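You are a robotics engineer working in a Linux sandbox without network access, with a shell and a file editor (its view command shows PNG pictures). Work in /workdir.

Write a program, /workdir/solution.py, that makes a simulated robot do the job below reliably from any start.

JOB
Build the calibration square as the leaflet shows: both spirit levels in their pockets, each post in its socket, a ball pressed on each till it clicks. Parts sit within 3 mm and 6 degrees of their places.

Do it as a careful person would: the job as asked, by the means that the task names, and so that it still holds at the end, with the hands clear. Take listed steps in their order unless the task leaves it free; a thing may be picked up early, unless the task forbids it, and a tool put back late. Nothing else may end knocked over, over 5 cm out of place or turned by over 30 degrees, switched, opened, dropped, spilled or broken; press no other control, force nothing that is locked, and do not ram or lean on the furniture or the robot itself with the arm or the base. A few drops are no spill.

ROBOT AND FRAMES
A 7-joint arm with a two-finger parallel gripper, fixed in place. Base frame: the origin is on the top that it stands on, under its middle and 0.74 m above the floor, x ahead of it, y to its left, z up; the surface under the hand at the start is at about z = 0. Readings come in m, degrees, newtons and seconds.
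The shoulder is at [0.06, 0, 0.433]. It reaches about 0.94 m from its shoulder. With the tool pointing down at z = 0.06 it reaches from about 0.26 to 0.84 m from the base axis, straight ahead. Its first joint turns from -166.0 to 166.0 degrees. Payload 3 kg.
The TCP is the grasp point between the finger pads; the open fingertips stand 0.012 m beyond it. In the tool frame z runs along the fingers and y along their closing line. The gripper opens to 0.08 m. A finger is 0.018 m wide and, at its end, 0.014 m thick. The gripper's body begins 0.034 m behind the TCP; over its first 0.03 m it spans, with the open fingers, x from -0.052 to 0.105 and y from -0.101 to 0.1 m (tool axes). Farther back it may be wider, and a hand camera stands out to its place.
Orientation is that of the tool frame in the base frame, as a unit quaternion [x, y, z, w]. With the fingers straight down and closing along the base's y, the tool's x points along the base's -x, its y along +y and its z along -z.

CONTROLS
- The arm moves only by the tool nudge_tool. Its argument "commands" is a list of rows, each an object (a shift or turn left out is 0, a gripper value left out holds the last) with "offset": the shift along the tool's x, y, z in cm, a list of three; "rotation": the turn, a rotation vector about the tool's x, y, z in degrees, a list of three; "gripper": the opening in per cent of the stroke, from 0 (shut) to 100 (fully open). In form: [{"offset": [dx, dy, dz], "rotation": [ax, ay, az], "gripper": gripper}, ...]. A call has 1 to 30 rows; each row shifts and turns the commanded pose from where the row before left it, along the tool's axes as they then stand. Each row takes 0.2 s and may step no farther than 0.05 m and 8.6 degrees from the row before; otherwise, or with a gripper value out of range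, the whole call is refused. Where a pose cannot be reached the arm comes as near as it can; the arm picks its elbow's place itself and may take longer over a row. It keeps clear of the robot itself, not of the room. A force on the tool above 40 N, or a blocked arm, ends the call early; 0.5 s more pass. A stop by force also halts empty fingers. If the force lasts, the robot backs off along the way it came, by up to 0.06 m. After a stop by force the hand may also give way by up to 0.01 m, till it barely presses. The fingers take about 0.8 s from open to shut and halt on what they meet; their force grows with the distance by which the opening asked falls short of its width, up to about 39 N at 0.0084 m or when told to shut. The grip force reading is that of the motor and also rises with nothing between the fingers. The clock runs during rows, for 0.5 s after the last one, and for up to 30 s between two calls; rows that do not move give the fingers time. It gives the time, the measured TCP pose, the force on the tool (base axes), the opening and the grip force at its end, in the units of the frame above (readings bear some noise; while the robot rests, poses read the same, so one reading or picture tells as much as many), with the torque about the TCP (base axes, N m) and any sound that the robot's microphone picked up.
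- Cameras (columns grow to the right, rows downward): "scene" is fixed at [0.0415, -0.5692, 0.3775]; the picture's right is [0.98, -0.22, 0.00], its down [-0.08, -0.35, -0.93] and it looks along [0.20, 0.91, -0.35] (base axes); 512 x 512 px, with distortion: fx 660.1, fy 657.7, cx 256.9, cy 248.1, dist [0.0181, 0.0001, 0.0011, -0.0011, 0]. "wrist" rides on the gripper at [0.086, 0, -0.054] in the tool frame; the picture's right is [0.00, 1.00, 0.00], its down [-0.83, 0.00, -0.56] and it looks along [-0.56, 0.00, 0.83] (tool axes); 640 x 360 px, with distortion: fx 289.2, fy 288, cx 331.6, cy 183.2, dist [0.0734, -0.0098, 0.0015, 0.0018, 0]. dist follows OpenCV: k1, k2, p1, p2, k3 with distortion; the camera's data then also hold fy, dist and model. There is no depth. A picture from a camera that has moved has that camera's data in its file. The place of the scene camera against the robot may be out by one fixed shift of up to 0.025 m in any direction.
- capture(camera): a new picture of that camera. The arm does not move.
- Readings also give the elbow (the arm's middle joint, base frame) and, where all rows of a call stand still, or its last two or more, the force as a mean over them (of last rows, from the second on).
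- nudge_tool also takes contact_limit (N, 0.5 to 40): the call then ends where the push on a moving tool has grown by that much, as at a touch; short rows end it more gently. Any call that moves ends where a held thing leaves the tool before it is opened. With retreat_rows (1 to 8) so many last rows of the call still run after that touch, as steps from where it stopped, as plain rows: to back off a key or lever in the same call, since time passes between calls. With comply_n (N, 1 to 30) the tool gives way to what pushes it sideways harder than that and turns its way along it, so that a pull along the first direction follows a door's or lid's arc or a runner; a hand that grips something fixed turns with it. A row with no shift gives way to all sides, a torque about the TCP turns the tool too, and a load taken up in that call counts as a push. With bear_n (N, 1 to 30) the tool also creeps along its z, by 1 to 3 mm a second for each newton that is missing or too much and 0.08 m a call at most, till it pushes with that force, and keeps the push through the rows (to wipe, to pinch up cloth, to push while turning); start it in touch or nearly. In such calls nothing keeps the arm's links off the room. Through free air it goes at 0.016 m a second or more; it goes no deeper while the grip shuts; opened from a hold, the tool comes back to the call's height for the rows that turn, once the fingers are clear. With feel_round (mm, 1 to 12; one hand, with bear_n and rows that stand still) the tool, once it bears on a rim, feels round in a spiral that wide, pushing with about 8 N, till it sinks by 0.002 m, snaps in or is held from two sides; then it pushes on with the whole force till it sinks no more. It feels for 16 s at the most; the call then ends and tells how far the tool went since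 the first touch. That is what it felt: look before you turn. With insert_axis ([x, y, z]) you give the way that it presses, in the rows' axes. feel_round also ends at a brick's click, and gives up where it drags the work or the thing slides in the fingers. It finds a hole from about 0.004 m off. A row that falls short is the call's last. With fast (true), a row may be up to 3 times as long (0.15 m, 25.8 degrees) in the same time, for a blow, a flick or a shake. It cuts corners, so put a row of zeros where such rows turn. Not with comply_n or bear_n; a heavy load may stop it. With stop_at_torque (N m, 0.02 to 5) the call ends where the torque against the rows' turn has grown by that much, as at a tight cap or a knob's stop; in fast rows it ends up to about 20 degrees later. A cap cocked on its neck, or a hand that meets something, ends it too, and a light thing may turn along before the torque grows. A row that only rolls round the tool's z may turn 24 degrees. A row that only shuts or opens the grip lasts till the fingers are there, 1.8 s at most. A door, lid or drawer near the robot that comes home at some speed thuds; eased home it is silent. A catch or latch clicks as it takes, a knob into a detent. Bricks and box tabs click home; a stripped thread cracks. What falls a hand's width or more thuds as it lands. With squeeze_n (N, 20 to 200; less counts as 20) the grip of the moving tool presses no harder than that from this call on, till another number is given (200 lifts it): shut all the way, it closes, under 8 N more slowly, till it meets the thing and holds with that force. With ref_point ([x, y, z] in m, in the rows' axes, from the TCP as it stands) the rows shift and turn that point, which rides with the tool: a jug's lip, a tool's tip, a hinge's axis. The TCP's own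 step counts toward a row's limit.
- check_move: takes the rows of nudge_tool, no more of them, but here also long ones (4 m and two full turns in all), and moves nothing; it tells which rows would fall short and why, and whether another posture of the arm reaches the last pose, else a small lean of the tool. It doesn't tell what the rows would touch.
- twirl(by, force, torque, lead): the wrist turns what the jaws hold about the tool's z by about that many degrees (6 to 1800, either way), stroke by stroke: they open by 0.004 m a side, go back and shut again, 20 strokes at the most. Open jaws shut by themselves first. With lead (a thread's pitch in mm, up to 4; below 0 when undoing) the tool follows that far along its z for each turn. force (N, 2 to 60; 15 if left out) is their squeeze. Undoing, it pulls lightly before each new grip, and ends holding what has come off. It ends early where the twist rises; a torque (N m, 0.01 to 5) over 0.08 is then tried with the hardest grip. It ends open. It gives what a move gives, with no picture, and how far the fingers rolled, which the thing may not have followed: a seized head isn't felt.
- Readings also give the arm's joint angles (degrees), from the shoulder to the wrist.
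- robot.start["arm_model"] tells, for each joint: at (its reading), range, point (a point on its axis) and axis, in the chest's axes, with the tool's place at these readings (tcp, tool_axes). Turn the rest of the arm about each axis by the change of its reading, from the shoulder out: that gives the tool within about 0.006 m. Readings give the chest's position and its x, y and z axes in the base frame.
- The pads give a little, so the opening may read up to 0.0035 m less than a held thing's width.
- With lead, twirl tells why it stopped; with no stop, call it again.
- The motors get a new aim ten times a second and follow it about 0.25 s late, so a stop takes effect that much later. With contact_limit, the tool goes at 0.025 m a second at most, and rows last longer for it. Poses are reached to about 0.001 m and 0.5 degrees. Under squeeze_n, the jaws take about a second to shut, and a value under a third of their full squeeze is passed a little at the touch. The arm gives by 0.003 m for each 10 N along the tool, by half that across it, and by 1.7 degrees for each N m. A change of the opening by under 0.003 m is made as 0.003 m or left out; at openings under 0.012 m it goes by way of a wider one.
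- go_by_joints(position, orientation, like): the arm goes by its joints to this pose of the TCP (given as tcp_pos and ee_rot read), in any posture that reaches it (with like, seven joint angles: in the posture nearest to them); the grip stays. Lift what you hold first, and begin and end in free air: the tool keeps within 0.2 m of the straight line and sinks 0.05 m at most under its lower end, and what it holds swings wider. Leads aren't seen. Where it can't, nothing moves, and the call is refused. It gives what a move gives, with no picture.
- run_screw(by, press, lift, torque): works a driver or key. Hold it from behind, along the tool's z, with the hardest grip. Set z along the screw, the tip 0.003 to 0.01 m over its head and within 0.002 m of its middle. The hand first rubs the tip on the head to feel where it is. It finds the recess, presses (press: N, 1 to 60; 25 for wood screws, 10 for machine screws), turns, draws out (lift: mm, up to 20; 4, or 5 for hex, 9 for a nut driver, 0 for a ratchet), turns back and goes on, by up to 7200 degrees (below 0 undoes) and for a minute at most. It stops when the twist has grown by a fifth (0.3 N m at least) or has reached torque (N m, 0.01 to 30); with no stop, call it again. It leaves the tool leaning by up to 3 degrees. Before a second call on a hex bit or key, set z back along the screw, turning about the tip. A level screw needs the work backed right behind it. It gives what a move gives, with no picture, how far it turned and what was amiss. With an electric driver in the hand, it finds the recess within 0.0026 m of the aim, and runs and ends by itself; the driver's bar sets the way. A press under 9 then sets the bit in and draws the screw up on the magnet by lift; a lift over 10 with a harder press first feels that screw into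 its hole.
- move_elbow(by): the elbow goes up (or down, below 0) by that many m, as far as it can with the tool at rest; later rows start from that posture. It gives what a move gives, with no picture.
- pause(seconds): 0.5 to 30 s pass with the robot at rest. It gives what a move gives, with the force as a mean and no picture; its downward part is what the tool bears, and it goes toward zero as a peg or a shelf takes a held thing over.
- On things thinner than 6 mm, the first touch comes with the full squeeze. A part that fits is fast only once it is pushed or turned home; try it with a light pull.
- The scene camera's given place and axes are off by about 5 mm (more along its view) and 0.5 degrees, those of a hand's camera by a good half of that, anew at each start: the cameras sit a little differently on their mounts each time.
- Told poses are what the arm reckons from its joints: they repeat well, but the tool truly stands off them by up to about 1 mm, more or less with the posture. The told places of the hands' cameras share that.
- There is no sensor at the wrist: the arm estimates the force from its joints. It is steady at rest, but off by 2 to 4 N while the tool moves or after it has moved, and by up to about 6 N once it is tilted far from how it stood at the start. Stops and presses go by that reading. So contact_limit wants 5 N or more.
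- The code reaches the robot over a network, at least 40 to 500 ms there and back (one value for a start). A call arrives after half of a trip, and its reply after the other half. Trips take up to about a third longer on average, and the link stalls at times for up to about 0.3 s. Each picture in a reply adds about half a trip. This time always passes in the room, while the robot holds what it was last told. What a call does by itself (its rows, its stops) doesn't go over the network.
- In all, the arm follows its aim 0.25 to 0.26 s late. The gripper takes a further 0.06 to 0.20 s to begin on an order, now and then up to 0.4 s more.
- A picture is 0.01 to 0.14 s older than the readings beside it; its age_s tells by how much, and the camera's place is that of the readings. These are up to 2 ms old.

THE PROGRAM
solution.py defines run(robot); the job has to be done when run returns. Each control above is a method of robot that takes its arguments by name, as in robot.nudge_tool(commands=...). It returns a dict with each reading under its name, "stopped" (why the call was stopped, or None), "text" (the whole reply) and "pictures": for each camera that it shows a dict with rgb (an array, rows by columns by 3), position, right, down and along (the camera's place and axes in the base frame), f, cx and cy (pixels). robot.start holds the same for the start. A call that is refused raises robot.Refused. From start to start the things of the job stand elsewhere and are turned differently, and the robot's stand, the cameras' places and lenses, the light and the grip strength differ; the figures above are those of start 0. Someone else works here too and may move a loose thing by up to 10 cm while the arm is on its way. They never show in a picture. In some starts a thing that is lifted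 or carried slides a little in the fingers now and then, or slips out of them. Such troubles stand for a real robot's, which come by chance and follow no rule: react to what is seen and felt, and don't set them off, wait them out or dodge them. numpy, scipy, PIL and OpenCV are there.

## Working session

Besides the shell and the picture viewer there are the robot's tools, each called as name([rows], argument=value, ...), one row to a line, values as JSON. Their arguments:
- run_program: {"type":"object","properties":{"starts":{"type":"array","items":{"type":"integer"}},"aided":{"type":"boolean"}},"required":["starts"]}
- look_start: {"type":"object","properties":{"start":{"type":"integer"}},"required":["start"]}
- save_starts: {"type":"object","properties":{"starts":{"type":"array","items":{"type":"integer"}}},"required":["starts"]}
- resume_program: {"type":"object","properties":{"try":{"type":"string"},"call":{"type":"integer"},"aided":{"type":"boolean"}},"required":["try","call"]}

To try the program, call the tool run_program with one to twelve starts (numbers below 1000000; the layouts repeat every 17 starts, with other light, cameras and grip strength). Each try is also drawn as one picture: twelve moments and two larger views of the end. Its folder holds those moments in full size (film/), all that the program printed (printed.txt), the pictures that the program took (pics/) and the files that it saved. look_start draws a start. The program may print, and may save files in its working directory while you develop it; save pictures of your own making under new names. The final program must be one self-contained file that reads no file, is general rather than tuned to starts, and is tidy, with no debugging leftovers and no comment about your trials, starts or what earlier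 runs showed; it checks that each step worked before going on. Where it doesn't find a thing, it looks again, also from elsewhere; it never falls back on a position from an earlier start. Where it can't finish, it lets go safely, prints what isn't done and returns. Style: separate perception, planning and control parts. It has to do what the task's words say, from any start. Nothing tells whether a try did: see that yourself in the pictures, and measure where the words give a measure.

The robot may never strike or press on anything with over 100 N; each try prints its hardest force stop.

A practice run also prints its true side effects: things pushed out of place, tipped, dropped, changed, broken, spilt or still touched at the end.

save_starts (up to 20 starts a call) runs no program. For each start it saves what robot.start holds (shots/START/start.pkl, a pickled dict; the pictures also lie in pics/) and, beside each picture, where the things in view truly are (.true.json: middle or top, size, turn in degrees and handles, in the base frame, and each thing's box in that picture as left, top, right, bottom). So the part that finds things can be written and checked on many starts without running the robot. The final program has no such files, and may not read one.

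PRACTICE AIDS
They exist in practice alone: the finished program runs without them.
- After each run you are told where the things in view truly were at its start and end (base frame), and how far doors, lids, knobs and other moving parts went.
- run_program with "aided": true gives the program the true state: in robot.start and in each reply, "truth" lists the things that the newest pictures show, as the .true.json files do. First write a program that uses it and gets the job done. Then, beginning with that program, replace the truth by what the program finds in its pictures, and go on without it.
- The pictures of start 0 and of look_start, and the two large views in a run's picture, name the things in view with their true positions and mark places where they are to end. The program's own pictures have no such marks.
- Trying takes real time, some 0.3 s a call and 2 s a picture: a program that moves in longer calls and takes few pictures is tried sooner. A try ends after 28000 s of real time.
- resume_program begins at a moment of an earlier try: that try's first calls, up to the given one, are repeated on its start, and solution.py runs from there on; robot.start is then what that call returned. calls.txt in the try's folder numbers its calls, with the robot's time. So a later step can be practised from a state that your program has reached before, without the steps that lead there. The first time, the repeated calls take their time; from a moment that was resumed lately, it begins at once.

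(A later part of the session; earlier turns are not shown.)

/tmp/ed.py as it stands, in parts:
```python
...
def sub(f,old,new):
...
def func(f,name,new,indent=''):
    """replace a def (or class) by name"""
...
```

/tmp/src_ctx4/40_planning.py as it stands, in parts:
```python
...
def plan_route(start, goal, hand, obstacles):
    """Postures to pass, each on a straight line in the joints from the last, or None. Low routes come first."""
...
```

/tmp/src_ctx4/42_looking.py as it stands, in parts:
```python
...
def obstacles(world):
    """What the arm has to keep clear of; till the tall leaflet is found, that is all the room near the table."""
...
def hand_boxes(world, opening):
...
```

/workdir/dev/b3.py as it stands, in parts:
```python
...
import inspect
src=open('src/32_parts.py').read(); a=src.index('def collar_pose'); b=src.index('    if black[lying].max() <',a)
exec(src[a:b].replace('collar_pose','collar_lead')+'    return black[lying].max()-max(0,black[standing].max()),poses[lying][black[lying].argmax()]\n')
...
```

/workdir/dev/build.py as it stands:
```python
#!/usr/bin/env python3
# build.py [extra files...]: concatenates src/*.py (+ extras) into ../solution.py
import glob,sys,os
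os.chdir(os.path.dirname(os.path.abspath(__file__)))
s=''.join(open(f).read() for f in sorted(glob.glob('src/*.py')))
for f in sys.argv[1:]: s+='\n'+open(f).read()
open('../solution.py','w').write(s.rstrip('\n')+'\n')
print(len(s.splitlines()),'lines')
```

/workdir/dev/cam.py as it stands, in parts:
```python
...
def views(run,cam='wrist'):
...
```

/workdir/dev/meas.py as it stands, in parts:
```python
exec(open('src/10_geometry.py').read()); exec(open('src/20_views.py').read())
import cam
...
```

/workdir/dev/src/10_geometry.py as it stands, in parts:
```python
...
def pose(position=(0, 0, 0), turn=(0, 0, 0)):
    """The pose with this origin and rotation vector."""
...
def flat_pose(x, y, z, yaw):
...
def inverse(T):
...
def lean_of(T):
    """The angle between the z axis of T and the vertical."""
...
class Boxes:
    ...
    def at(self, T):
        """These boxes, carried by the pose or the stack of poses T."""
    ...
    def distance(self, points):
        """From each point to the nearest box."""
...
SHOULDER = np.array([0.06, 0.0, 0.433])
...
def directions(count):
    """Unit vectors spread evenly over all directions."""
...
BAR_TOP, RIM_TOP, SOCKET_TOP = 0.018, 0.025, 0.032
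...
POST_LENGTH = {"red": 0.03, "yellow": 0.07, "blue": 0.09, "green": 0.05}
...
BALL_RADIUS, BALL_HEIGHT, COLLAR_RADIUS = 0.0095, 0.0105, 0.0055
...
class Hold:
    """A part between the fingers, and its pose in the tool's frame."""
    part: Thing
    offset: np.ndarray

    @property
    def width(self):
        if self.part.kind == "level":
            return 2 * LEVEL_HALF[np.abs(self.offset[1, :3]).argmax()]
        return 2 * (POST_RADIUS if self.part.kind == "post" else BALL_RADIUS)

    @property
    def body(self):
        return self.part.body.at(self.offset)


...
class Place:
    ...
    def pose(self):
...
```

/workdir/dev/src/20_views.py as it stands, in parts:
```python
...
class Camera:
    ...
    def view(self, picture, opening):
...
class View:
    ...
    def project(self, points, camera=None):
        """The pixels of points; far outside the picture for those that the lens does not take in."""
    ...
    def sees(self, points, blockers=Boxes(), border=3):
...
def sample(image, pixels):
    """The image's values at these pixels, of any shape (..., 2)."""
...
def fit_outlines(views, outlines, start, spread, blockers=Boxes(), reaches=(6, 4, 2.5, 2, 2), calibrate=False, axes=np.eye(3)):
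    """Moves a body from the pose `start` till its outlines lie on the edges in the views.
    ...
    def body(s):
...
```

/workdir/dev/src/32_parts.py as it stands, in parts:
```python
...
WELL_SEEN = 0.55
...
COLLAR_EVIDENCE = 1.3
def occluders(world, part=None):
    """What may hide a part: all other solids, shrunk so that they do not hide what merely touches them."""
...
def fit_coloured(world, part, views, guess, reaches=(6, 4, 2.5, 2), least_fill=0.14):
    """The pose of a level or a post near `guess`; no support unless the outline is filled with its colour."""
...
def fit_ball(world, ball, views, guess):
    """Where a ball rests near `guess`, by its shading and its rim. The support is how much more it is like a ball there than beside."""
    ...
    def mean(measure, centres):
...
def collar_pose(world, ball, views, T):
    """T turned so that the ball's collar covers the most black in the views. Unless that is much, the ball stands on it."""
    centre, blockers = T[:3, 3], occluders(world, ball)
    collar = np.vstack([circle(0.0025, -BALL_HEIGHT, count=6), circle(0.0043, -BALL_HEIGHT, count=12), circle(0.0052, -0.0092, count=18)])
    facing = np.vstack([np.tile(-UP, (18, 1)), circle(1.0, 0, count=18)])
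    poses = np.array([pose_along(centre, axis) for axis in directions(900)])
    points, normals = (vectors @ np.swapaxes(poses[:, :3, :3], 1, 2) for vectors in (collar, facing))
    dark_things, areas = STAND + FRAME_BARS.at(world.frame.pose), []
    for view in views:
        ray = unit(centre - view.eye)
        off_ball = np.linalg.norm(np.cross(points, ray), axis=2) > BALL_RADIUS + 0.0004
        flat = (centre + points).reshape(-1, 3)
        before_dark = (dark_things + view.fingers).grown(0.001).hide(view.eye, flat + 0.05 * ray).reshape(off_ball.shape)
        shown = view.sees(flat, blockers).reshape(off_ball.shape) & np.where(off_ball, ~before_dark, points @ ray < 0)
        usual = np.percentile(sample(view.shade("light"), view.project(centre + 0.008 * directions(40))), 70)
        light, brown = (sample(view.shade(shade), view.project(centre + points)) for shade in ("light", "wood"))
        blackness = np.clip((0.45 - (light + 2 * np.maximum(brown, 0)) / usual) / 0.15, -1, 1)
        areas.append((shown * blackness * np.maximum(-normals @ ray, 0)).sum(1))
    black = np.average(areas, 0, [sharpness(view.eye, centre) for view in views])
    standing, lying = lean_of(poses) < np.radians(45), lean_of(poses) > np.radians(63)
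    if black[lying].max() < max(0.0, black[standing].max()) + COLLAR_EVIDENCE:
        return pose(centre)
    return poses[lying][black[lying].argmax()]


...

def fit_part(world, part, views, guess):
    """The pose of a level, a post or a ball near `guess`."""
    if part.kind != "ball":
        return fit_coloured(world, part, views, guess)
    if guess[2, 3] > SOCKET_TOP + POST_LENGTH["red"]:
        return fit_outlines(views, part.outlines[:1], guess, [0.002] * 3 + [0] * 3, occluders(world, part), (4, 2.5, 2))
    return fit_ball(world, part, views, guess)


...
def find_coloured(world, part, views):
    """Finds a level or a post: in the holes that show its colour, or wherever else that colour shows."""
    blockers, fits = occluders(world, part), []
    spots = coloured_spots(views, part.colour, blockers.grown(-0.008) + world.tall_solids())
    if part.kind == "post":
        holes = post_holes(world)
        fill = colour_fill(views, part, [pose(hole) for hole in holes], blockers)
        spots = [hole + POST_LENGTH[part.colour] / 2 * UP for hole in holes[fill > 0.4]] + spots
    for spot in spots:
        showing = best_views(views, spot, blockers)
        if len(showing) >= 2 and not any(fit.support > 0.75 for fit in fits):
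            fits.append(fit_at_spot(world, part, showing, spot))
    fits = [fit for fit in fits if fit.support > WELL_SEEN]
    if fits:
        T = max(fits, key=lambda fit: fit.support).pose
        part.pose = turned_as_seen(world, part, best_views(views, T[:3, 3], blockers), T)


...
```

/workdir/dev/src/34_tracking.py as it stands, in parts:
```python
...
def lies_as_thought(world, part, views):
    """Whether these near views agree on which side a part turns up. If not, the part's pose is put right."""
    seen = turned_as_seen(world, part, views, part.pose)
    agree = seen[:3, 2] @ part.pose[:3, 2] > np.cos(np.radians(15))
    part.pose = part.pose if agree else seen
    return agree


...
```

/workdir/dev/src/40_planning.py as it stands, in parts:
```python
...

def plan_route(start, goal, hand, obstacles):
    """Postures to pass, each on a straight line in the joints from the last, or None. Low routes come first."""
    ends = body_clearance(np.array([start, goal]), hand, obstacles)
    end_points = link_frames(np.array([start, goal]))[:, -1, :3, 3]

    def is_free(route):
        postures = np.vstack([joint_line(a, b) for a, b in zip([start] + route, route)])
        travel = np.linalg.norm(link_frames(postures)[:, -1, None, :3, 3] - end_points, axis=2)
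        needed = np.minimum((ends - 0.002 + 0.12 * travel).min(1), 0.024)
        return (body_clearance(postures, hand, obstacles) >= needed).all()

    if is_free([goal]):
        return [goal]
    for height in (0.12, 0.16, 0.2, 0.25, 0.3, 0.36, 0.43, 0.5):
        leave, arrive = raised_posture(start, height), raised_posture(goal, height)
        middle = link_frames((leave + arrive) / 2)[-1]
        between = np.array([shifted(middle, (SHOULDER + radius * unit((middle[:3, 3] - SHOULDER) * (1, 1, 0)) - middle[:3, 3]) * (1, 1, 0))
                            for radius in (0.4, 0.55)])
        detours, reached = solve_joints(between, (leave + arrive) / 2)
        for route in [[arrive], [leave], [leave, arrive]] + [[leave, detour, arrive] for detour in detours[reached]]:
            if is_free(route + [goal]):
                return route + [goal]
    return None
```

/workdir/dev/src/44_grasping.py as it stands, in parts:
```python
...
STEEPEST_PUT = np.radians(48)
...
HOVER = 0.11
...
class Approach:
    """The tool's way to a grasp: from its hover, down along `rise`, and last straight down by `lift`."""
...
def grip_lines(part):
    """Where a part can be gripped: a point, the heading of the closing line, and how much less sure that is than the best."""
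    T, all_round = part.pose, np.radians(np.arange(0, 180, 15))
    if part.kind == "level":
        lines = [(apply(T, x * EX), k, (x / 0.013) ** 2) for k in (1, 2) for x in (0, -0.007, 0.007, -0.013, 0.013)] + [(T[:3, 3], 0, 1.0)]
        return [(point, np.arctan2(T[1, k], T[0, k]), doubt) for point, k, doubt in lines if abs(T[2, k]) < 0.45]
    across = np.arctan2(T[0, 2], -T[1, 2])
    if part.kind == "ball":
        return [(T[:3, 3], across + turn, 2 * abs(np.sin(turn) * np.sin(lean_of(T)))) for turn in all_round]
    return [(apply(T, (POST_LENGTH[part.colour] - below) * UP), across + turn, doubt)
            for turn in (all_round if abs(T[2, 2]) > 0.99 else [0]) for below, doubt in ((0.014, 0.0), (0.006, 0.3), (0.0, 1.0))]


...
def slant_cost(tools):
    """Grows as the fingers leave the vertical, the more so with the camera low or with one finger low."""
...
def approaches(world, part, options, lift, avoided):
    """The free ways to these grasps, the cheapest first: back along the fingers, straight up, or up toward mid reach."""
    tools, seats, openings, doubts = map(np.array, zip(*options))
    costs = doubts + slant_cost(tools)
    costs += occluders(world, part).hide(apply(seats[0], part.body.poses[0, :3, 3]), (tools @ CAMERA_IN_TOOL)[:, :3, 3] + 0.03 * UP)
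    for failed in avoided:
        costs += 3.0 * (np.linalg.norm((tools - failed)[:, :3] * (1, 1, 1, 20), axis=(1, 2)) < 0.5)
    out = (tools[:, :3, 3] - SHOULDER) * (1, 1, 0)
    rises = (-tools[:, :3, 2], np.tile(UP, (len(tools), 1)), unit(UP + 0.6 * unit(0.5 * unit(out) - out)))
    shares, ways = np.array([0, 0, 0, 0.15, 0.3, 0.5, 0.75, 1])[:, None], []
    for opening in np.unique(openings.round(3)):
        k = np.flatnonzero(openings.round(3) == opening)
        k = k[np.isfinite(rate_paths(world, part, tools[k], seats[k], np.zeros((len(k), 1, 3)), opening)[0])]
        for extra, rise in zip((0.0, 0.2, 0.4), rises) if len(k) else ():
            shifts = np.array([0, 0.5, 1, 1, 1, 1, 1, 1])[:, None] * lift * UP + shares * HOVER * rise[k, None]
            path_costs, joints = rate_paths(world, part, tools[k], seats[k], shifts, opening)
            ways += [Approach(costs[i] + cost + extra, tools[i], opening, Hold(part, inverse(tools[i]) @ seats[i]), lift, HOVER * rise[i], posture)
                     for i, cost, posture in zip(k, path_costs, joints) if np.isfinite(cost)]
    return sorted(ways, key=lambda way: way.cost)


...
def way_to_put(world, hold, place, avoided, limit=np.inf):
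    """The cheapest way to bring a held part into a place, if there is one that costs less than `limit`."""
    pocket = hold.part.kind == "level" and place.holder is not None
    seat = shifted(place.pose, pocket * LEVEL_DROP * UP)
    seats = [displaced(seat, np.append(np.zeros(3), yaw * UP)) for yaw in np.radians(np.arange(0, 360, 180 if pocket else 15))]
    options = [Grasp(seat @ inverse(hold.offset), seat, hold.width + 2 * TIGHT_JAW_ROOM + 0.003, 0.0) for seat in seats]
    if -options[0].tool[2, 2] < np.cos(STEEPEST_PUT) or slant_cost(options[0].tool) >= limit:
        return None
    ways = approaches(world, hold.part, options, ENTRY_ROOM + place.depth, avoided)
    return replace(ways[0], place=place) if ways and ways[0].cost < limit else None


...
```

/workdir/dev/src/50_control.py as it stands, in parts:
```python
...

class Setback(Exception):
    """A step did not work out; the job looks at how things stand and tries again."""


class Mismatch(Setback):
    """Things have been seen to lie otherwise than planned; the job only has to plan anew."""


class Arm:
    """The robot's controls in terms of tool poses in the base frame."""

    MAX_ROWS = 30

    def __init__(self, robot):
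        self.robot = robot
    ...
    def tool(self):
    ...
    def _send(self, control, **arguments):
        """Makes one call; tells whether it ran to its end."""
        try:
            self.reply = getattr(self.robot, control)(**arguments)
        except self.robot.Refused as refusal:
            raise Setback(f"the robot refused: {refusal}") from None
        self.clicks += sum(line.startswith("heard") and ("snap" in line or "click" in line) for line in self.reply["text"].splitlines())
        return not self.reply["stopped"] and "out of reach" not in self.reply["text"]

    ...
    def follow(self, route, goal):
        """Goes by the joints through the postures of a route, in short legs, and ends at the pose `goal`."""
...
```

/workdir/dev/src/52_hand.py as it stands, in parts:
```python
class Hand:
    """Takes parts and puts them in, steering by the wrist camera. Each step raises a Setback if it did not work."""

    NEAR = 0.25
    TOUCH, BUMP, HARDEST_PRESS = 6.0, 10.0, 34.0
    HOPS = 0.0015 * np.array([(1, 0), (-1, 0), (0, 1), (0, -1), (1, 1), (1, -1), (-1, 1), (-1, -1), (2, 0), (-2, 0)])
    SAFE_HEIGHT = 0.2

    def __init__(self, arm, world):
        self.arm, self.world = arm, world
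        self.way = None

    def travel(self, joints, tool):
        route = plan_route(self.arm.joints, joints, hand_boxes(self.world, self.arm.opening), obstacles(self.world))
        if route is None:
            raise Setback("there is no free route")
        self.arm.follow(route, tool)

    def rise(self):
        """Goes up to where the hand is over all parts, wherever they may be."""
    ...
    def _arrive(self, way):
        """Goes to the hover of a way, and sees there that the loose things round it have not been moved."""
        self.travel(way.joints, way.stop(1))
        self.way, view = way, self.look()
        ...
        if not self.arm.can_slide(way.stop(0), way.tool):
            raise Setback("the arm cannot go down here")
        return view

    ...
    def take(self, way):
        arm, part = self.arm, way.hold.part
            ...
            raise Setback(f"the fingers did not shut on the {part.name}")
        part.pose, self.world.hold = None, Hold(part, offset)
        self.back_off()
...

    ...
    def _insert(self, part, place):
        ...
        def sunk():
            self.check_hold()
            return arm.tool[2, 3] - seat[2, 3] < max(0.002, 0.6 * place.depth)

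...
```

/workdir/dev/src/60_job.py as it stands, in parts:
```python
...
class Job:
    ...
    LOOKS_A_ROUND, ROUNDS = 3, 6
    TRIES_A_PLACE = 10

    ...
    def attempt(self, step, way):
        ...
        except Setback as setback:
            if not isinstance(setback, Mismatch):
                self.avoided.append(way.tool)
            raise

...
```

```bash
cd /workdir/dev; cp -r src /tmp/src_ctx5; cat > /tmp/e1.py <<'EOF'
from ed import *
# 1. collar keeps its prior
sub('32_parts','''    """T turned so that the ball's collar covers the most black in the views. Unless that is much, the ball stands on it."""''',
'''    """T turned so that the ball's collar covers the most black in the views. Unless that is much, the ball stands or lies as in T."""''')
sub('32_parts','''    if black[lying].max() < max(0.0, black[standing].max()) + COLLAR_EVIDENCE:
        return pose(centre)
    return poses[lying][black[lying].argmax()]''','''    as_before = poses[:, :3, 2] @ T[:3, 2] > np.cos(np.radians(10))
    if (as_before & lying).any() and black[as_before].max() > max(0.0, black.max()) - COLLAR_EVIDENCE:
        return T
    if black[lying].max() < max(0.0, black[standing].max()) + COLLAR_EVIDENCE:
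        return pose(centre)
    return poses[lying][black[lying].argmax()]''')
sub('34_tracking','np.cos(np.radians(15))','np.cos(np.radians(25))')
sub('10_geometry','''    """A part between the fingers, and its pose in the tool's frame."""
    part: Thing
    offset: np.ndarray
''','''    """A part between the fingers, and its pose in the tool's frame; `rough` if it is known too roughly to be put in."""
    part: Thing
    offset: np.ndarray
    rough: bool = False
''')
sub('44_grasping','''            ways += [Approach(costs[i] + cost + extra, tools[i], opening, Hold(part, inverse(tools[i]) @ seats[i]), lift, HOVER * rise[i], posture)
''','''            ways += [Approach(costs[i] + cost + extra, tools[i], opening, Hold(part, inverse(tools[i]) @ seats[i], toppled), lift, HOVER * rise[i], posture)
''')
sub('44_grasping','''    out = (tools[:, :3, 3] - SHOULDER) * (1, 1, 0)
    rises''','''    toppled = part.kind == "ball" and lean_of(seats[0]) > np.radians(45)
    out = (tools[:, :3, 3] - SHOULDER) * (1, 1, 0)
    rises''')
sub('44_grasping','''    if -options[0].tool[2, 2] < np.cos(STEEPEST_PUT) or slant_cost(options[0].tool) >= limit:''',
'''    if (hold.rough and place.depth) or -options[0].tool[2, 2] < np.cos(STEEPEST_PUT) or slant_cost(options[0].tool) >= limit:''')
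sub('52_hand','None, Hold(part, offset)','None, replace(way.hold, offset=offset)')
# 2. sunk
sub('52_hand','< max(0.002, 0.6 * place.depth)','< (min(0.8 * place.depth, 0.006) if place.depth else 0.004)')
# 3. false ball on a bare post
func('32_parts','fit_part','''
def fit_raised_ball(world, ball, views, guess):
    """The pose of a ball on a post near `guess`; no support unless its outline is filled with grey."""
    fit = fit_outlines(views, ball.outlines[:1], guess, [0.002] * 3 + [0] * 3, occluders(world, ball), (4, 2.5, 2))
    inside = fit.pose[:3, 3] + 0.7 * BALL_RADIUS * directions(80)
    rgb = np.vstack([sample(view.rgb, view.project(inside[view.sees(inside, occluders(world, ball))])) for view in views])
    return fit if (np.ptp(rgb, axis=1) < 0.25 * rgb.mean(1) + 4).sum() > 0.85 * len(rgb) else fit._replace(support=0.0)


def fit_part(world, part, views, guess):
    """The pose of a level, a post or a ball near `guess`."""
    if part.kind != "ball":
        return fit_coloured(world, part, views, guess)
    return (fit_raised_ball if guess[2, 3] > SOCKET_TOP + POST_LENGTH["red"] else fit_ball)(world, part, views, guess)
''')
# 4. duplicate level
sub('32_parts','''    fits = [fit for fit in fits if fit.support > WELL_SEEN]
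''','''    fits = [fit for fit in fits if fit.support > WELL_SEEN and blockers.distance(part.body.at(fit.pose).poses[:1, :3, 3])[0] > 0]
''')
# 5. route margin
sub('40_planning','def plan_route(start, goal, hand, obstacles):','def plan_route(start, goal, hand, obstacles, margin):')
sub('40_planning','.min(1), 0.024)','.min(1), margin)')
sub('52_hand','''        route = plan_route(self.arm.joints, joints, hand_boxes(self.world, self.arm.opening), obstacles(self.world))
        if route is None:
            raise Setback("there is no free route")
        self.arm.follow(route, tool)''','''        for margin in self.ROUTE_MARGINS:
            route = plan_route(self.arm.joints, joints, hand_boxes(self.world, self.arm.opening), obstacles(self.world), margin)
            if route is not None:
                return self.arm.follow(route, tool)
        raise Unreachable("there is no free route")''')
sub('52_hand','''    SAFE_HEIGHT = 0.2
''','''    ROUTE_MARGINS = (0.024, 0.015, 0.008)
    SAFE_HEIGHT = 0.2
''')
EOF
python /tmp/e1.py; cat d1.py; cat d2.py; cat b4.py; cat lib.py; cat replay.py
```

```text
from st import *
W,d=state('016_start5',335)
b=[b for b in W.balls if b.place is None][0]; print(b.pose[:3,3],np.degrees(lean_of(b.pose)),b.pose[:3,2],apply(inverse(W.leaflet.pose),b.pose[:3,3]),W.leaflet.pose[:3,3],np.degrees(yaw_of(W.leaflet.pose)))
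ways=sum(ways_to_take(W,b,[]),[]); print(len(ways)); [print(desc(w)) for w in ways[:4]]
G=list(grasps(b)); T=np.array([g.tool for g in G])
for name,bx in (('palm',PALM),('fingers',finger_boxes(.023))):
    print(name,[(t.name,(clearance(bx.at(T),t.body.at(t.pose))>.003).sum()) for t in W.things if t.pose is not None and t is not b and (clearance(bx.at(T),t.body.at(t.pose))<.003).any()],len(T))
print('ball gap',[(t.name,clearance(b.body.at(b.pose[None]),t.body.at(t.pose))) for t in (W.leaflet,W.ball_board)])
from st import *
W,d=state('016_start4',31); V=views_of('016_start4',d); v=V[32]
l=min(W.levels,key=lambda l:gap_between(l.pose,v.tool)); print(refit(W,l,[v],l.pose),len(best_views([v],l.middle,occluders(W,l))),v.project(l.middle))
print([(t.name,t.pose[:3,3]) for t in W.things if t.pose is not None and t is not l and t.body.at(t.pose).hide(v.eye,l.middle[None])[0]],STAND.hide(v.eye,l.middle[None]),W.wall.hide(v.eye,l.middle[None]),v.fingers.hide(v.eye,l.middle[None]),l.middle,v.eye,sorted(V)[10:18]); sheet([draw(V[k],[(l.outlines,l.pose)],1) for k in sorted(V) if 27<k<36],2)
W,d=state('016_start3',107); w=plan_pick(W,W.places[3],[]); print(desc(w),np.degrees(d['joints']).round())
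hand=hand_boxes(W,.02); ob=obstacles(W); print(body_clearance(np.array([d['joints'],w.joints]),hand,ob))
for h in (.12,.2,.3,.43,.5):
    r=[raised_posture(d['joints'],h),raised_posture(w.joints,h),w.joints]
    print(h,[body_clearance(joint_line(a,b),hand,ob).min().round(3) for a,b in zip([d['joints']]+r,r)],link_frames(np.array(r))[:,-1,:3,3].round(2).tolist())
W,d=state('016_start0',48); l=[l for l in W.levels if l.place is None][0]; print(l.pose[:3,3],np.degrees(yaw_of(l.pose)))
ways=sum(ways_to_take(W,l,[]),[]); print(len(ways)); [print(desc(w)) for w in ways[:12]]
from ds import *
from tw import true_world
V={v.call:v for v in dataset('016_start2')}; W=true_world(2)
for p in W.parts: p.pose=None
b=W.balls[0]
def ax(T): return '%4.0f/%4.0f'%(np.degrees(lean_of(T)),np.degrees(np.arctan2(T[1,2],T[0,2])))
for c,sets in (((.415,.258,.0105),[(199,201),(271,273,275),(321,),(321,324),(329,),(329,332),(337,),(337,340),(344,347),(352,355)]),((.496,.214,.0105),[(371+k for k in range(10)),(384,386),(391,393),(398,400),(405,407),(412,414)])):
    for s in sets:
        vs=[V[k] for k in s if k in V]; vs=best_views(vs,np.array(c),Boxes(),4); b.pose=pose(c)
        b.pose=fit_ball(W,b,vs,b.pose).pose
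        if len(vs)>1 and vs[0].width<.05: b.pose=track(W,b,vs[::-1]).pose
        T=collar_pose(W,b,vs,b.pose); v=vs[0]
        usual=np.percentile(sample(v.shade("light"), v.project(b.pose[:3,3] + 0.008 * directions(40))), 70)
        p=np.sort(sample(v.shade('light'),v.project(b.pose[:3,3]+.0105*directions(900))))/usual
        print([v.call for v in vs],(b.pose[:3,3]*1e3).round(1),ax(T),'usual %.0f'%usual,p[[5,30,60,100]].round(2))
import sys,os,time,pickle,glob
os.chdir('/workdir/dev'); sys.path.insert(0,'/workdir/dev')
for f in sorted(glob.glob('src/*.py')): exec(compile(open(f).read(),f,'exec'))
import cam, truth
def load(run):
    C=Camera(); return [C.view(v,v['last']['grip_width']) for v in cam.views(run)],C.mount
def draw(v,items,s=2,blockers=Boxes()):
    im=cv2.resize(np.clip(v.rgb*1.25,0,255).astype(np.uint8),None,fx=s,fy=s,interpolation=cv2.INTER_CUBIC)
    for outs,T in items:
        if T is None: continue
        for sh,n,p,nn in visible_contours(v,outs,T,blockers):
            for u in v.project(apply(T,p)): cv2.circle(im,tuple(np.round((u+.5)*s-.5).astype(int)),0 if s<3 else 1,(255,0,255),-1)
    return im
def sheet(ims,cols,name='a.png'):
    h=max(i.shape[0] for i in ims);w=max(i.shape[1] for i in ims)
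    ims=[cv2.copyMakeBorder(i,0,h-i.shape[0],0,w-i.shape[1],0) for i in ims]
    while len(ims)%cols: ims.append(ims[0]*0)
    cv2.imwrite('/workdir/dev/'+name,np.vstack([np.hstack(ims[i:i+cols]) for i in range(0,len(ims),cols)])[...,::-1])
# replay(run, upto): runs the try's own solution.py on its logged replies; returns the namespace, the Job, and all views by call
import pickle,cv2,numpy as np,re,sys,io,contextlib
class Stop(BaseException): pass
class Rob:
    class Refused(Exception): pass
    def __init__(s,L,upto): s.L=L; s.i=0; s.upto=upto; s.start=s.dec(L[0][2])
    def dec(s,r):
        for p in r.get('pictures',{}).values():
            if p['rgb'].ndim<3: p['rgb']=cv2.imdecode(p['rgb'],1)
        return r
    def __getattr__(s,n):
        def call(**k):
            s.i+=1
            if s.i>s.upto or s.i>=len(s.L): raise Stop
            m,kk,r=s.L[s.i]
            assert m==n,(s.i,m,n)
            if 'refused' in r: raise s.Refused(r['refused'])
            return s.dec(r)
        return call
def replay(run,upto,hook=None):
    src=open(f'/workdir/runs/{run}/solution.py').read().split('import pickle, time, traceback')[0]
    G={'__name__':'__main__'}; exec(compile(src,'sol','exec'),G)
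    L=pickle.load(open(f'/workdir/runs/{run}/log.pkl','rb')); R=Rob(L,upto); V={}
    look=G['Arm'].look
    def lk(s): v=look(s); V[R.i]=v; v.truth=L[R.i][2].get('truth'); return v
    G['Arm'].look=lk
    if hook: hook(G,R)
    J=G['Job'](R)
    try: J.run()
    except Stop: pass
    return G,J,V,L
```

```bash
cd /workdir/dev; cat > /tmp/e2.py <<'EOF'
from ed import *
func('50_control','Setback','''
class Setback(Exception):
    """A step did not work out; the job looks at how things stand and tries again. `blame` adds to the cost of the way taken."""
    blame = 3.0
''')
func('50_control','Mismatch','''
class Mismatch(Setback):
    """Things have been seen to lie otherwise than planned; the job only has to plan anew."""
    blame = 0.0


class Unreachable(Mismatch):
    """The arm cannot go the way that was planned."""
    blame = np.inf
''')
sub('50_control','raise Setback(f"the robot refused: {refusal}")','raise Unreachable(f"the robot refused: {refusal}")')
sub('52_hand','raise Setback("the arm cannot go down here")','raise Unreachable("the arm cannot go down here")')
sub('44_grasping','''    for failed in avoided:
        costs += 3.0 * (np.linalg.norm((tools - failed)[:, :3] * (1, 1, 1, 20), axis=(1, 2)) < 0.5)
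''','''    for failed, blame in avoided:
        unlike = np.linalg.norm((tools - failed)[:, :3] * (1, 1, 1, 12), axis=(1, 2))
        costs += np.where(unlike < 0.2, blame, min(blame, 2.0) * (unlike < 0.5))
''')
sub('44_grasping','k = np.flatnonzero(openings.round(3) == opening)','k = np.flatnonzero(openings.round(3) == opening)')
sub('44_grasping','if np.isfinite(cost)]','if np.isfinite(costs[i] + cost)]')
sub('60_job','''            if not isinstance(setback, Mismatch):
                self.avoided.append(way.tool)
''','''            self.avoided.append((way.tool, setback.blame))
''')
sub('60_job','TRIES_A_PLACE = 10','TRIES_A_PLACE = 15')
sub('44_grasping','''        return [(T[:3, 3], across + turn, 2 * abs(np.sin(turn) * np.sin(lean_of(T)))) for turn in all_round]
''','''        return [(T[:3, 3] + aside * flat_pose(0, 0, 0, across + turn)[:3, 1], across + turn, 2 * abs(np.sin(turn) * np.sin(lean_of(T))) + 2.5 * bool(aside))
                for turn in all_round for aside in (0, -0.0045, 0.0045)]
''')
EOF
python /tmp/e2.py; export OMP_NUM_THREADS=1; time python d1.py; python b4.py
```

```text
[ 0.3636 -0.3742  0.0105] 0.0 [0. 0. 1.] [ 0.1578 -0.0085  0.0105] [ 0.5211 -0.3875  0.    ] 178.28292922590563
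24
c5.1 at [ 0.364 -0.37   0.016] yaw 89 t-15 o27 r15 j[-17.  27. -26. 149.   2.  -3.  49.]
c5.1 at [ 0.364 -0.37   0.016] yaw 89 t-20 o27 r20 j[ -7.  30. -30. 151.  12.  -9.  45.]
c5.2 at [ 0.364 -0.37   0.016] yaw 89 t-20 o27 r0 j[-13.  31. -30. 147.   8.  -7.  45.]
c5.3 at [ 0.364 -0.37   0.016] yaw 89 t-15 o27 r0 j[-22.  28. -24. 146.  -1.  -1.  48.]
palm [('frame', np.int64(1998)), ('leaflet', np.int64(168)), ('ball board', np.int64(1888)), ('blue post', np.int64(1820))] 2016
fingers [('leaflet', np.int64(76))] 2016
ball gap [('leaflet', array([0.0012])), ('ball board', array([0.0263]))]
[199, 201] [418.  256.   10.5]  129/ -76 usual 140 [0.09 0.19 0.29 0.39]
[271, 273] [417.4 257.5  10.4]  146/ -77 usual 116 [0.1  0.2  0.28 0.44]
[321] [416.  255.5  10.5]  137/ -93 usual 101 [0.04 0.14 0.23 0.29]
[324, 321] [416.2 255.9  10.6]  141/ -85 usual 86 [0.04 0.12 0.25 0.28]
[329] [417.  256.   10.5]  141/ -85 usual 143 [0.11 0.19 0.25 0.34]
[332, 329] [416.6 256.3  10.8]  149/ -90 usual 107 [0.06 0.2  0.25 0.3 ]
[337] [416.5 256.5  10.5]  130/-108 usual 117 [0.28 0.32 0.39 0.42]
[340, 337] [418.1 256.3  10.3]    0/   0 usual 87 [0.34 0.4  0.42 0.46]
[347, 344] [416.3 256.1  10.6]  141/ -85 usual 81 [0.03 0.11 0.23 0.28]
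[355, 352] [415.7 256.3  10.6]  152/-102 usual 121 [0.07 0.19 0.25 0.31]
[373, 375, 378, 380] [495.5 216.   10.5]   94/-168 usual 95 [0.07 0.16 0.21 0.26]
[386] [496.  211.5  10.5]    0/   0 usual 108 [0.34 0.38 0.4  0.45]
[393] [495.5 214.5  10.5]   92/-155 usual 90 [0.08 0.16 0.21 0.23]
[400] [496.  212.   10.5]    0/   0 usual 100 [0.36 0.38 0.41 0.45]
[407] [495.5 214.5  10.5]   90/-163 usual 93 [0.06 0.15 0.19 0.2 ]
[414] [496.  212.   10.5]    0/   0 usual 98 [0.34 0.37 0.4  0.47]
real	0m1.481s
user	0m1.207s
sys	0m0.168s
```

```bash
cd /workdir/dev; export OMP_NUM_THREADS=1; sed -e 's/b.pose=pose(c)$/b.pose=pose_along(c,PR[c[0]])/' -e 's/^b=W.balls\[0\]/b=W.balls[0]; sp=lambda l,a:(np.sin(l*.01745)*np.cos(a*.01745),np.sin(l*.01745)*np.sin(a*.01745),np.cos(l*.01745)); PR={.415:sp(129,-76),.496:sp(94,-168)}/' b4.py > b5.py; python b5.py; python build.py logwrap.py; python -c "import ast;ast.parse(open('/workdir/solution.py').read())"
```

```text
[199, 201] [418.  256.   10.5]  129/ -76 usual 140 [0.09 0.19 0.29 0.39]
[271, 273] [417.5 257.5  10.4]  129/ -76 usual 116 [0.1  0.19 0.27 0.43]
[321] [416.  255.5  10.5]  137/ -93 usual 101 [0.04 0.14 0.23 0.29]
[324, 321] [416.2 255.9  10.6]  141/ -85 usual 86 [0.04 0.12 0.25 0.28]
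[329] [417.  256.   10.5]  141/ -85 usual 143 [0.11 0.19 0.25 0.34]
[332, 329] [417.  256.3  10.7]  149/ -90 usual 107 [0.06 0.2  0.25 0.31]
[337] [416.5 256.5  10.5]  130/-108 usual 117 [0.28 0.32 0.39 0.42]
[340, 337] [418.1 256.3  10.3]    0/   0 usual 87 [0.35 0.4  0.42 0.46]
[347, 344] [416.3 256.1  10.6]  141/ -85 usual 81 [0.03 0.11 0.23 0.28]
[355, 352] [415.6 256.3  10.5]  152/-102 usual 122 [0.07 0.19 0.25 0.31]
[373, 375, 378, 380] [495.5 216.   10.5]   94/-168 usual 95 [0.07 0.16 0.21 0.26]
[386] [496.  211.5  10.5]    0/   0 usual 108 [0.34 0.38 0.4  0.45]
[393] [495.5 214.5  10.5]   94/-168 usual 90 [0.08 0.16 0.21 0.23]
[400] [496.  212.   10.5]    0/   0 usual 100 [0.36 0.38 0.41 0.45]
[407] [495.5 214.5  10.5]   94/-168 usual 93 [0.06 0.15 0.19 0.2 ]
[414] [496.  212.   10.5]    0/   0 usual 98 [0.34 0.37 0.4  0.47]
2103 lines
```

```bash
cd /workdir/dev; export OMP_NUM_THREADS=1; cat > /tmp/b6.py <<'EOF'
import sys; sys.path.insert(0,'/workdir/dev')
src=open('/workdir/dev/b5.py').read()
src=src.replace("b=W.balls[0];","""s=open('src/32_parts.py').read(); s=s[s.index('def collar_pose'):s.index('def bubble_pose')].replace('    if (as_before','    print("   before %.2f lying %.2f standing %.2f"%(black[as_before].max(),black[lying].max(),black[standing].max()))\\n    if (as_before'); import ds; G=fit_ball.__globals__; exec(s,G); collar_pose=G['collar_pose']
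b=W.balls[0];""")
exec(src)
EOF
python /tmp/b6.py; python crops.py 016_start2 .496 .214 .0105 .025 384 415
```

```text
   before 5.85 lying 5.85 standing 0.00
[199, 201] [418.  256.   10.5]  129/ -76 usual 140 [0.09 0.19 0.29 0.39]
   before 3.16 lying 4.10 standing 0.00
[271, 273] [417.5 257.5  10.4]  129/ -76 usual 116 [0.1  0.19 0.27 0.43]
   before 10.77 lying 15.30 standing 0.14
[321] [416.  255.5  10.5]  137/ -93 usual 101 [0.04 0.14 0.23 0.29]
   before 8.93 lying 14.26 standing 0.00
[324, 321] [416.2 255.9  10.6]  141/ -85 usual 86 [0.04 0.12 0.25 0.28]
   before 4.94 lying 6.80 standing 0.00
[329] [417.  256.   10.5]  141/ -85 usual 143 [0.11 0.19 0.25 0.34]
   before 6.15 lying 10.67 standing 0.39
[332, 329] [417.  256.3  10.7]  149/ -90 usual 107 [0.06 0.2  0.25 0.31]
   before 0.13 lying 2.39 standing 0.83
[337] [416.5 256.5  10.5]  130/-108 usual 117 [0.28 0.32 0.39 0.42]
   before -0.07 lying 1.66 standing 0.98
[340, 337] [418.1 256.3  10.3]    0/   0 usual 87 [0.35 0.4  0.42 0.46]
   before 9.23 lying 14.17 standing 0.00
[347, 344] [416.3 256.1  10.6]  141/ -85 usual 81 [0.03 0.11 0.23 0.28]
   before 3.96 lying 10.09 standing 0.58
[355, 352] [415.6 256.3  10.5]  152/-102 usual 122 [0.07 0.19 0.25 0.31]
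   before 5.20 lying 5.20 standing 2.05
[373, 375, 378, 380] [495.5 216.   10.5]   94/-168 usual 95 [0.07 0.16 0.21 0.26]
   before 0.00 lying 0.00 standing 2.66
[386] [496.  211.5  10.5]    0/   0 usual 108 [0.34 0.38 0.4  0.45]
   before 14.48 lying 15.08 standing 5.12
[393] [495.5 214.5  10.5]   94/-168 usual 90 [0.08 0.16 0.21 0.23]
   before 0.00 lying 0.00 standing 2.79
[400] [496.  212.   10.5]    0/   0 usual 100 [0.36 0.38 0.41 0.45]
   before 14.69 lying 14.69 standing 5.40
[407] [495.5 214.5  10.5]   94/-168 usual 93 [0.06 0.15 0.19 0.2 ]
   before 0.00 lying 0.00 standing 3.18
[414] [496.  212.   10.5]    0/   0 usual 98 [0.34 0.37 0.4  0.47]
```

View /workdir/dev/a.png

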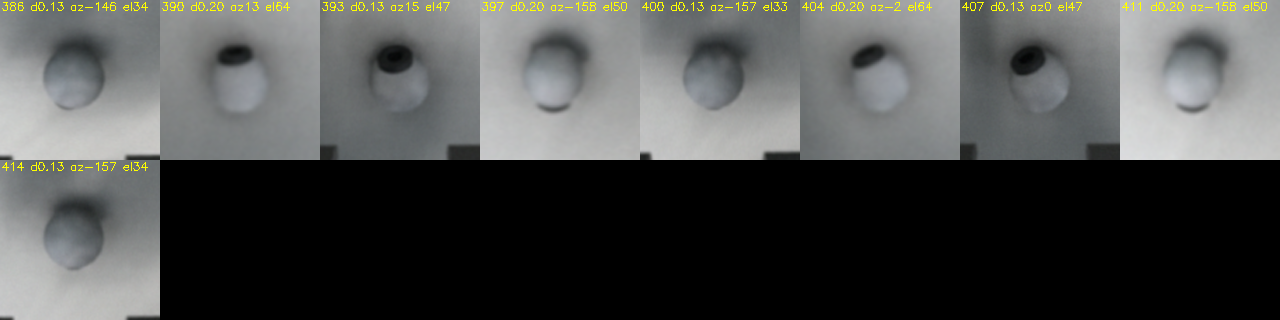

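```bash
cd /workdir/dev; export OMP_NUM_THREADS=1; cat > /tmp/e3.py <<'EOF'
from ed import *
sub('32_parts','''    as_before = poses[:, :3, 2] @ T[:3, 2] > np.cos(np.radians(10))
    if (as_before & lying).any() and black[as_before].max() > max(0.0, black.max()) - COLLAR_EVIDENCE:
        return T
    if black[lying].max() < max(0.0, black[standing].max()) + COLLAR_EVIDENCE:
        return pose(centre)
    return poses[lying][black[lying].argmax()]''','''    as_before = lying & (poses[:, :3, 2] @ T[:3, 2] > np.cos(np.radians(10)))
    if black[lying].max() > max(0.0, black[standing].max()) + COLLAR_EVIDENCE:
        return poses[lying][black[lying].argmax()]
    return T if (black[as_before] > -COLLAR_EVIDENCE / 2).any() else pose(centre)''')
sub('32_parts','''    """T turned so that the ball's collar covers the most black in the views. Unless that is much, the ball stands or lies as in T."""''',
'''    """T turned so that the ball's collar covers the most black. Unless that is much, it lies as in T if the views allow it, or stands."""''')
EOF
python /tmp/e3.py; python b5.py | cut -c1-70; python build.py logwrap.py
```

```text
[199, 201] [418.  256.   10.5]  129/ -76 usual 140 [0.09 0.19 0.29 0.3
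[271, 273] [417.5 257.5  10.4]  151/ -70 usual 116 [0.1  0.19 0.27 0.4
[321] [416.  255.5  10.5]  137/ -93 usual 101 [0.04 0.14 0.23 0.29]
[324, 321] [416.2 255.9  10.6]  141/ -85 usual 86 [0.04 0.12 0.25 0.28
[329] [417.  256.   10.5]  141/ -85 usual 143 [0.11 0.19 0.25 0.34]
[332, 329] [417.  256.3  10.7]  149/ -90 usual 107 [0.06 0.2  0.25 0.3
[337] [416.5 256.5  10.5]  130/-108 usual 117 [0.28 0.32 0.39 0.42]
[340, 337] [418.1 256.3  10.3]  129/ -76 usual 87 [0.35 0.4  0.42 0.46
[347, 344] [416.3 256.1  10.6]  141/ -85 usual 81 [0.03 0.11 0.23 0.28
[355, 352] [415.6 256.3  10.5]  152/-102 usual 122 [0.07 0.19 0.25 0.3
[373, 375, 378, 380] [495.5 216.   10.5]   94/-168 usual 95 [0.07 0.16
[386] [496.  211.5  10.5]   94/-168 usual 108 [0.34 0.38 0.4  0.45]
[393] [495.5 214.5  10.5]   92/-155 usual 90 [0.08 0.16 0.21 0.23]
[400] [496.  212.   10.5]   94/-168 usual 100 [0.36 0.38 0.41 0.45]
[407] [495.5 214.5  10.5]   90/-163 usual 93 [0.06 0.15 0.19 0.2 ]
[414] [496.  212.   10.5]   94/-168 usual 98 [0.34 0.37 0.4  0.47]
2101 lines
```

run_program(starts=[6,7,8,9,10,11], aided=true)

```text
start 6: the program ran to its end; ended at 557 s after 311 calls; force stops 0; side effects: none; picture: runs/018_start6/film.png
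truly, at the start (base frame, m): calibration frame middle [0.501, 0.084, 0.016], turned -133.0 degrees; spirit level middle [0.163, -0.189, 0.008], turned 147.0 degrees; spirit level middle [0.291, 0.004, 0.008], turned -91.0 degrees; red post middle [0.675, 0.308, 0.032], turned -159.0 degrees; yellow post middle [0.768, 0.344, 0.052], turned -159.0 degrees; green post middle [0.628, 0.29, 0.042], turned -159.0 degrees; blue post middle [0.722, 0.326, 0.062], turned -159.0 degrees; marker ball middle [0.242, -0.231, 0.01], turned 24.0 degrees; marker ball middle [0.201, -0.149, 0.01], turned 49.0 degrees; marker ball middle [0.29, 0.05, 0.01], turned -61.0 degrees; marker ball middle [0.388, -0.098, 0.022], turned -158.0 degrees; post board middle [0.698, 0.317, 0.01], turned -159.0 degrees
truly, at the end (base frame, m): calibration frame middle [0.501, 0.084, 0.016], turned -133.0 degrees; spirit level middle [0.419, 0.095, 0.026], turned -133.0 degrees; spirit level middle [0.577, 0.164, 0.026], turned -42.0 degrees; red post middle [0.527, 0.21, 0.044], turned -147.0 degrees; yellow post middle [0.462, 0.141, 0.064], turned 25.0 degrees; green post middle [0.377, 0.049, 0.054], turned 5.0 degrees; blue post middle [0.626, 0.118, 0.074], turned 39.0 degrees; marker ball middle [0.527, 0.21, 0.072], turned 162.0 degrees; marker ball middle [0.626, 0.118, 0.132], turned -174.0 degrees; marker ball middle [0.377, 0.049, 0.092], turned -44.0 degrees; marker ball middle [0.462, 0.141, 0.112], turned -51.0 degrees; leaflet middle [0.668, -0.059, 0.133], turned -138.0 degrees; ball board middle [0.341, -0.134, 0.009], turned -128.0 degrees; post board middle [0.698, 0.318, 0.01], turned -159.0 degrees
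At the red post: the arm stopped on its way: the held thing left the tool; the commanded pose is now the measured one.
Backing off: the red post slipped out of the fingers.
real 722 s cpu 52 s calls 312

start 7: the program ran to its end; ended at 503 s after 281 calls; force stops 0; side effects: none; picture: runs/018_start7/film.png
truly, at the start (base frame, m): calibration frame middle [0.533, 0.269, 0.016], turned -38.0 degrees; spirit level middle [0.441, 0.141, 0.008], turned 65.0 degrees; spirit level middle [0.257, -0.151, 0.008], turned 114.0 degrees; red post middle [0.713, 0.384, 0.032], turned -119.0 degrees; yellow post middle [0.762, 0.472, 0.052], turned -119.0 degrees; green post middle [0.689, 0.341, 0.042], turned -119.0 degrees; blue post middle [0.738, 0.428, 0.062], turned -119.0 degrees; marker ball middle [0.429, -0.056, 0.01], turned 114.0 degrees; marker ball middle [0.534, -0.015, 0.01], turned -132.0 degrees; marker ball middle [0.429, 0.082, 0.01], turned -102.0 degrees; marker ball middle [0.342, 0.16, 0.01], turned 38.0 degrees; leaflet middle [0.72, -0.054, 0.133], turned -136.0 degrees; ball board middle [0.382, -0.043, 0.009], turned -135.0 degrees; post board middle [0.725, 0.406, 0.01], turned -119.0 degrees
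truly, at the end (base frame, m): calibration frame middle [0.533, 0.269, 0.016], turned -38.0 degrees; spirit level middle [0.53, 0.187, 0.026], turned -38.0 degrees; spirit level middle [0.446, 0.337, 0.026], turned -128.0 degrees; red post middle [0.404, 0.283, 0.044], turned 113.0 degrees; yellow post middle [0.48, 0.225, 0.064], turned 35.0 degrees; green post middle [0.579, 0.149, 0.054], turned -127.0 degrees; blue post middle [0.487, 0.39, 0.074], turned 84.0 degrees; marker ball middle [0.48, 0.225, 0.112], turned 31.0 degrees; marker ball middle [0.404, 0.283, 0.072], turned -139.0 degrees; marker ball middle [0.579, 0.149, 0.092], turned 160.0 degrees; marker ball middle [0.487, 0.39, 0.132], turned 0.0 degrees; ball board middle [0.382, -0.043, 0.009], turned -135.0 degrees
real 675 s cpu 46 s calls 282

start 8: the program ran to its end; ended at 494 s after 322 calls; force stops 0; side effects: none; picture: runs/018_start8/film.png
truly, at the start (base frame, m): calibration frame middle [0.473, -0.202, 0.016], turned 101.0 degrees; spirit level middle [0.774, -0.258, 0.008], turned -10.0 degrees; spirit level middle [0.825, -0.341, 0.008], turned 156.0 degrees; red post middle [0.246, -0.21, 0.032], turned -22.0 degrees; yellow post middle [0.153, -0.173, 0.052], turned -22.0 degrees; green post middle [0.292, -0.228, 0.042], turned -22.0 degrees; blue post middle [0.199, -0.191, 0.062], turned -22.0 degrees; marker ball middle [0.827, -0.275, 0.01], turned -106.0 degrees; marker ball middle [0.822, -0.162, 0.01], turned -101.0 degrees; marker ball middle [0.702, -0.051, 0.01], turned 124.0 degrees; marker ball middle [0.707, -0.094, 0.022], turned -121.0 degrees; leaflet middle [0.453, 0.154, 0.133], turned -3.0 degrees; ball board middle [0.76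, -0.1, 0.009], turned 0.0 degrees; post board middle [0.223, -0.2, 0.01], turned -22.0 degrees
truly, at the end (base frame, m): calibration frame middle [0.473, -0.202, 0.016], turned 101.0 degrees; spirit level middle [0.53, -0.142, 0.026], turned 101.0 degrees; spirit level middle [0.494, -0.309, 0.026], turned 11.0 degrees; red post middle [0.561, -0.297, 0.044], turned 4.0 degrees; yellow post middle [0.542, -0.203, 0.064], turned 79.0 degrees; green post middle [0.518, -0.08, 0.054], turned -176.0 degrees; blue post middle [0.428, -0.322, 0.074], turned -10.0 degrees; marker ball middle [0.428, -0.322, 0.132], turned 10.0 degrees; marker ball middle [0.518, -0.08, 0.092], turned 16.0 degrees; marker ball middle [0.561, -0.297, 0.072], turned -45.0 degrees; marker ball middle [0.542, -0.203, 0.112], turned -170.0 degrees; leaflet middle [0.453, 0.154, 0.133], turned -3.0 degrees; ball board middle [0.76, -0.1, 0.009], turned 0.0 degrees
real 665 s cpu 52 s calls 323

start 9: the program ran to its end; ended at 1272 s after 584 calls; force stops 0; side effects: none; picture: runs/018_start9/film.png
truly, at the start (base frame, m): calibration frame middle [0.479, 0.268, 0.016], turned 115.0 degrees; spirit level middle [0.432, -0.149, 0.008], turned 67.0 degrees; spirit level middle [0.371, 0.112, 0.008], turned 48.0 degrees; red post middle [0.642, 0.417, 0.032], turned -167.0 degrees; yellow post middle [0.739, 0.439, 0.052], turned -167.0 degrees; green post middle [0.593, 0.405, 0.042], turned -167.0 degrees; blue post middle [0.691, 0.428, 0.062], turned -167.0 degrees; marker ball middle [0.255, -0.084, 0.01], turned 5.0 degrees; marker ball middle [0.582, 0.063, 0.01], turned 117.0 degrees; marker ball middle [0.276, -0.035, 0.01], turned -66.0 degrees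; marker ball middle [0.395, 0.025, 0.01], turned 147.0 degrees
truly, at the end (base frame, m): calibration frame middle [0.479, 0.268, 0.016], turned 115.0 degrees; spirit level middle [0.525, 0.168, 0.026], turned -154.0 degrees; spirit level middle [0.519, 0.34, 0.026], turned -65.0 degrees; red post middle [0.586, 0.198, 0.044], turned 52.0 degrees; yellow post middle [0.643, 0.417, 0.052], turned 180.0 degrees; green post middle [0.493, 0.397, 0.054], turned 38.0 degrees; blue post middle [0.464, 0.14, 0.074], turned 76.0 degrees; marker ball middle [0.464, 0.14, 0.132], turned 77.0 degrees; marker ball middle [0.493, 0.397, 0.092], turned 12.0 degrees; marker ball middle [0.586, 0.198, 0.072], turned -34.0 degrees; marker ball middle [0.438, 0.001, 0.022], turned 86.0 degrees; ball board middle [0.382, -0.043, 0.009], turned -135.0 degrees
At the yellow post: the yellow post did not go in.
At the yellow post: the yellow post did not go in.
At the yellow post: the yellow post did not go in.
At the yellow post: the hand met something on its way down.
At the yellow post: the yellow post did not go in.
At the yellow post: the yellow post did not go in.
At the yellow post: the yellow post did not go in.
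At the yellow post: the yellow post did not go in.
At the yellow post: the yellow post did not go in.
At the yellow post: the yellow post did not go in.
At the yellow post: the yellow post did not go in.
At the yellow post: the yellow post did not go in.
At the yellow post: the yellow post did not go in.
At the yellow post: the yellow post did not go in.
At the yellow post: the yellow post did not go in.
At the blue post: the yellow post did not go in.
At the ball on the red post: the ball slipped out of the fingers.
Not done: the yellow post.
Not done: the ball on the yellow post.
real 1782 s cpu 105 s calls 585

start 10: the program ran to its end; ended at 461 s after 290 calls; force stops 1, the hardest at 40 N; side effects: none; picture: runs/018_start10/film.png
truly, at the start (base frame, m): calibration frame middle [0.588, 0.111, 0.016], turned -92.0 degrees; spirit level middle [0.289, -0.074, 0.008], turned -76.0 degrees; spirit level middle [0.233, 0.196, 0.008], turned 19.0 degrees; red post middle [0.8, 0.128, 0.032], turned 175.0 degrees; yellow post middle [0.899, 0.12, 0.052], turned 175.0 degrees; green post middle [0.75, 0.132, 0.042], turned 175.0 degrees; blue post middle [0.85, 0.124, 0.062], turned 175.0 degrees; marker ball middle [0.372, 0.008, 0.01], turned 151.0 degrees; marker ball middle [0.41, -0.047, 0.01], turned -23.0 degrees; marker ball middle [0.214, 0.067, 0.01], turned 126.0 degrees; marker ball middle [0.349, 0.092, 0.01], turned 58.0 degrees; ball board middle [0.24, 0.0, 0.009], turned 180.0 degrees
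truly, at the end (base frame, m): calibration frame middle [0.588, 0.111, 0.016], turned -92.0 degrees; spirit level middle [0.593, 0.221, 0.026], turned -2.0 degrees; spirit level middle [0.519, 0.066, 0.026], turned -92.0 degrees; red post middle [0.525, 0.223, 0.044], turned 54.0 degrees; yellow post middle [0.521, 0.129, 0.064], turned 11.0 degrees; green post middle [0.516, 0.004, 0.054], turned -53.0 degrees; blue post middle [0.66, 0.218, 0.074], turned 9.0 degrees; marker ball middle [0.525, 0.223, 0.072], turned -121.0 degrees; marker ball middle [0.516, 0.004, 0.092], turned 4.0 degrees; marker ball middle [0.66, 0.218, 0.132], turned 110.0 degrees; marker ball middle [0.521, 0.129, 0.112], turned 41.0 degrees; leaflet middle [0.567, -0.26, 0.133], turned -177.0 degrees; ball board middle [0.24, 0.0, 0.009], turned 180.0 degrees
real 653 s cpu 46 s calls 291

start 11: the program ran to its end; ended at 511 s after 307 calls; force stops 0; side effects: none; picture: runs/018_start11/film.png
truly, at the start (base frame, m): calibration frame middle [0.394, 0.061, 0.016], turned -165.0 degrees; spirit level middle [0.709, 0.282, 0.008], turned -115.0 degrees; spirit level middle [0.605, 0.083, 0.008], turned 90.0 degrees; red post middle [0.167, 0.262, 0.032], turned -14.0 degrees; yellow post middle [0.07, 0.285, 0.052], turned -14.0 degrees; green post middle [0.216, 0.25, 0.042], turned -14.0 degrees; blue post middle [0.119, 0.273, 0.062], turned -14.0 degrees; marker ball middle [0.798, 0.12, 0.01], turned 48.0 degrees; marker ball middle [0.627, 0.421, 0.022], turned 63.0 degrees; marker ball middle [0.639, 0.166, 0.01], turned 75.0 degrees; marker ball middle [0.688, 0.352, 0.01], turned 172.0 degrees
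truly, at the end (base frame, m): calibration frame middle [0.394, 0.061, 0.016], turned -165.0 degrees; spirit level middle [0.331, 0.115, 0.026], turned -165.0 degrees; spirit level middle [0.5, 0.088, 0.026], turned -75.0 degrees; red post middle [0.483, 0.154, 0.044], turned -18.0 degrees; yellow post middle [0.391, 0.13, 0.064], turned -119.0 degrees; green post middle [0.27, 0.099, 0.054], turned -47.0 degrees; blue post middle [0.517, 0.023, 0.074], turned -73.0 degrees; marker ball middle [0.391, 0.13, 0.112], turned 48.0 degrees; marker ball middle [0.517, 0.023, 0.132], turned -13.0 degrees; marker ball middle [0.27, 0.099, 0.092], turned 74.0 degrees; marker ball middle [0.483, 0.154, 0.072], turned 18.0 degrees
At the level in the long arm: the spirit level is no longer where it was.
real 673 s cpu 50 s calls 308
```

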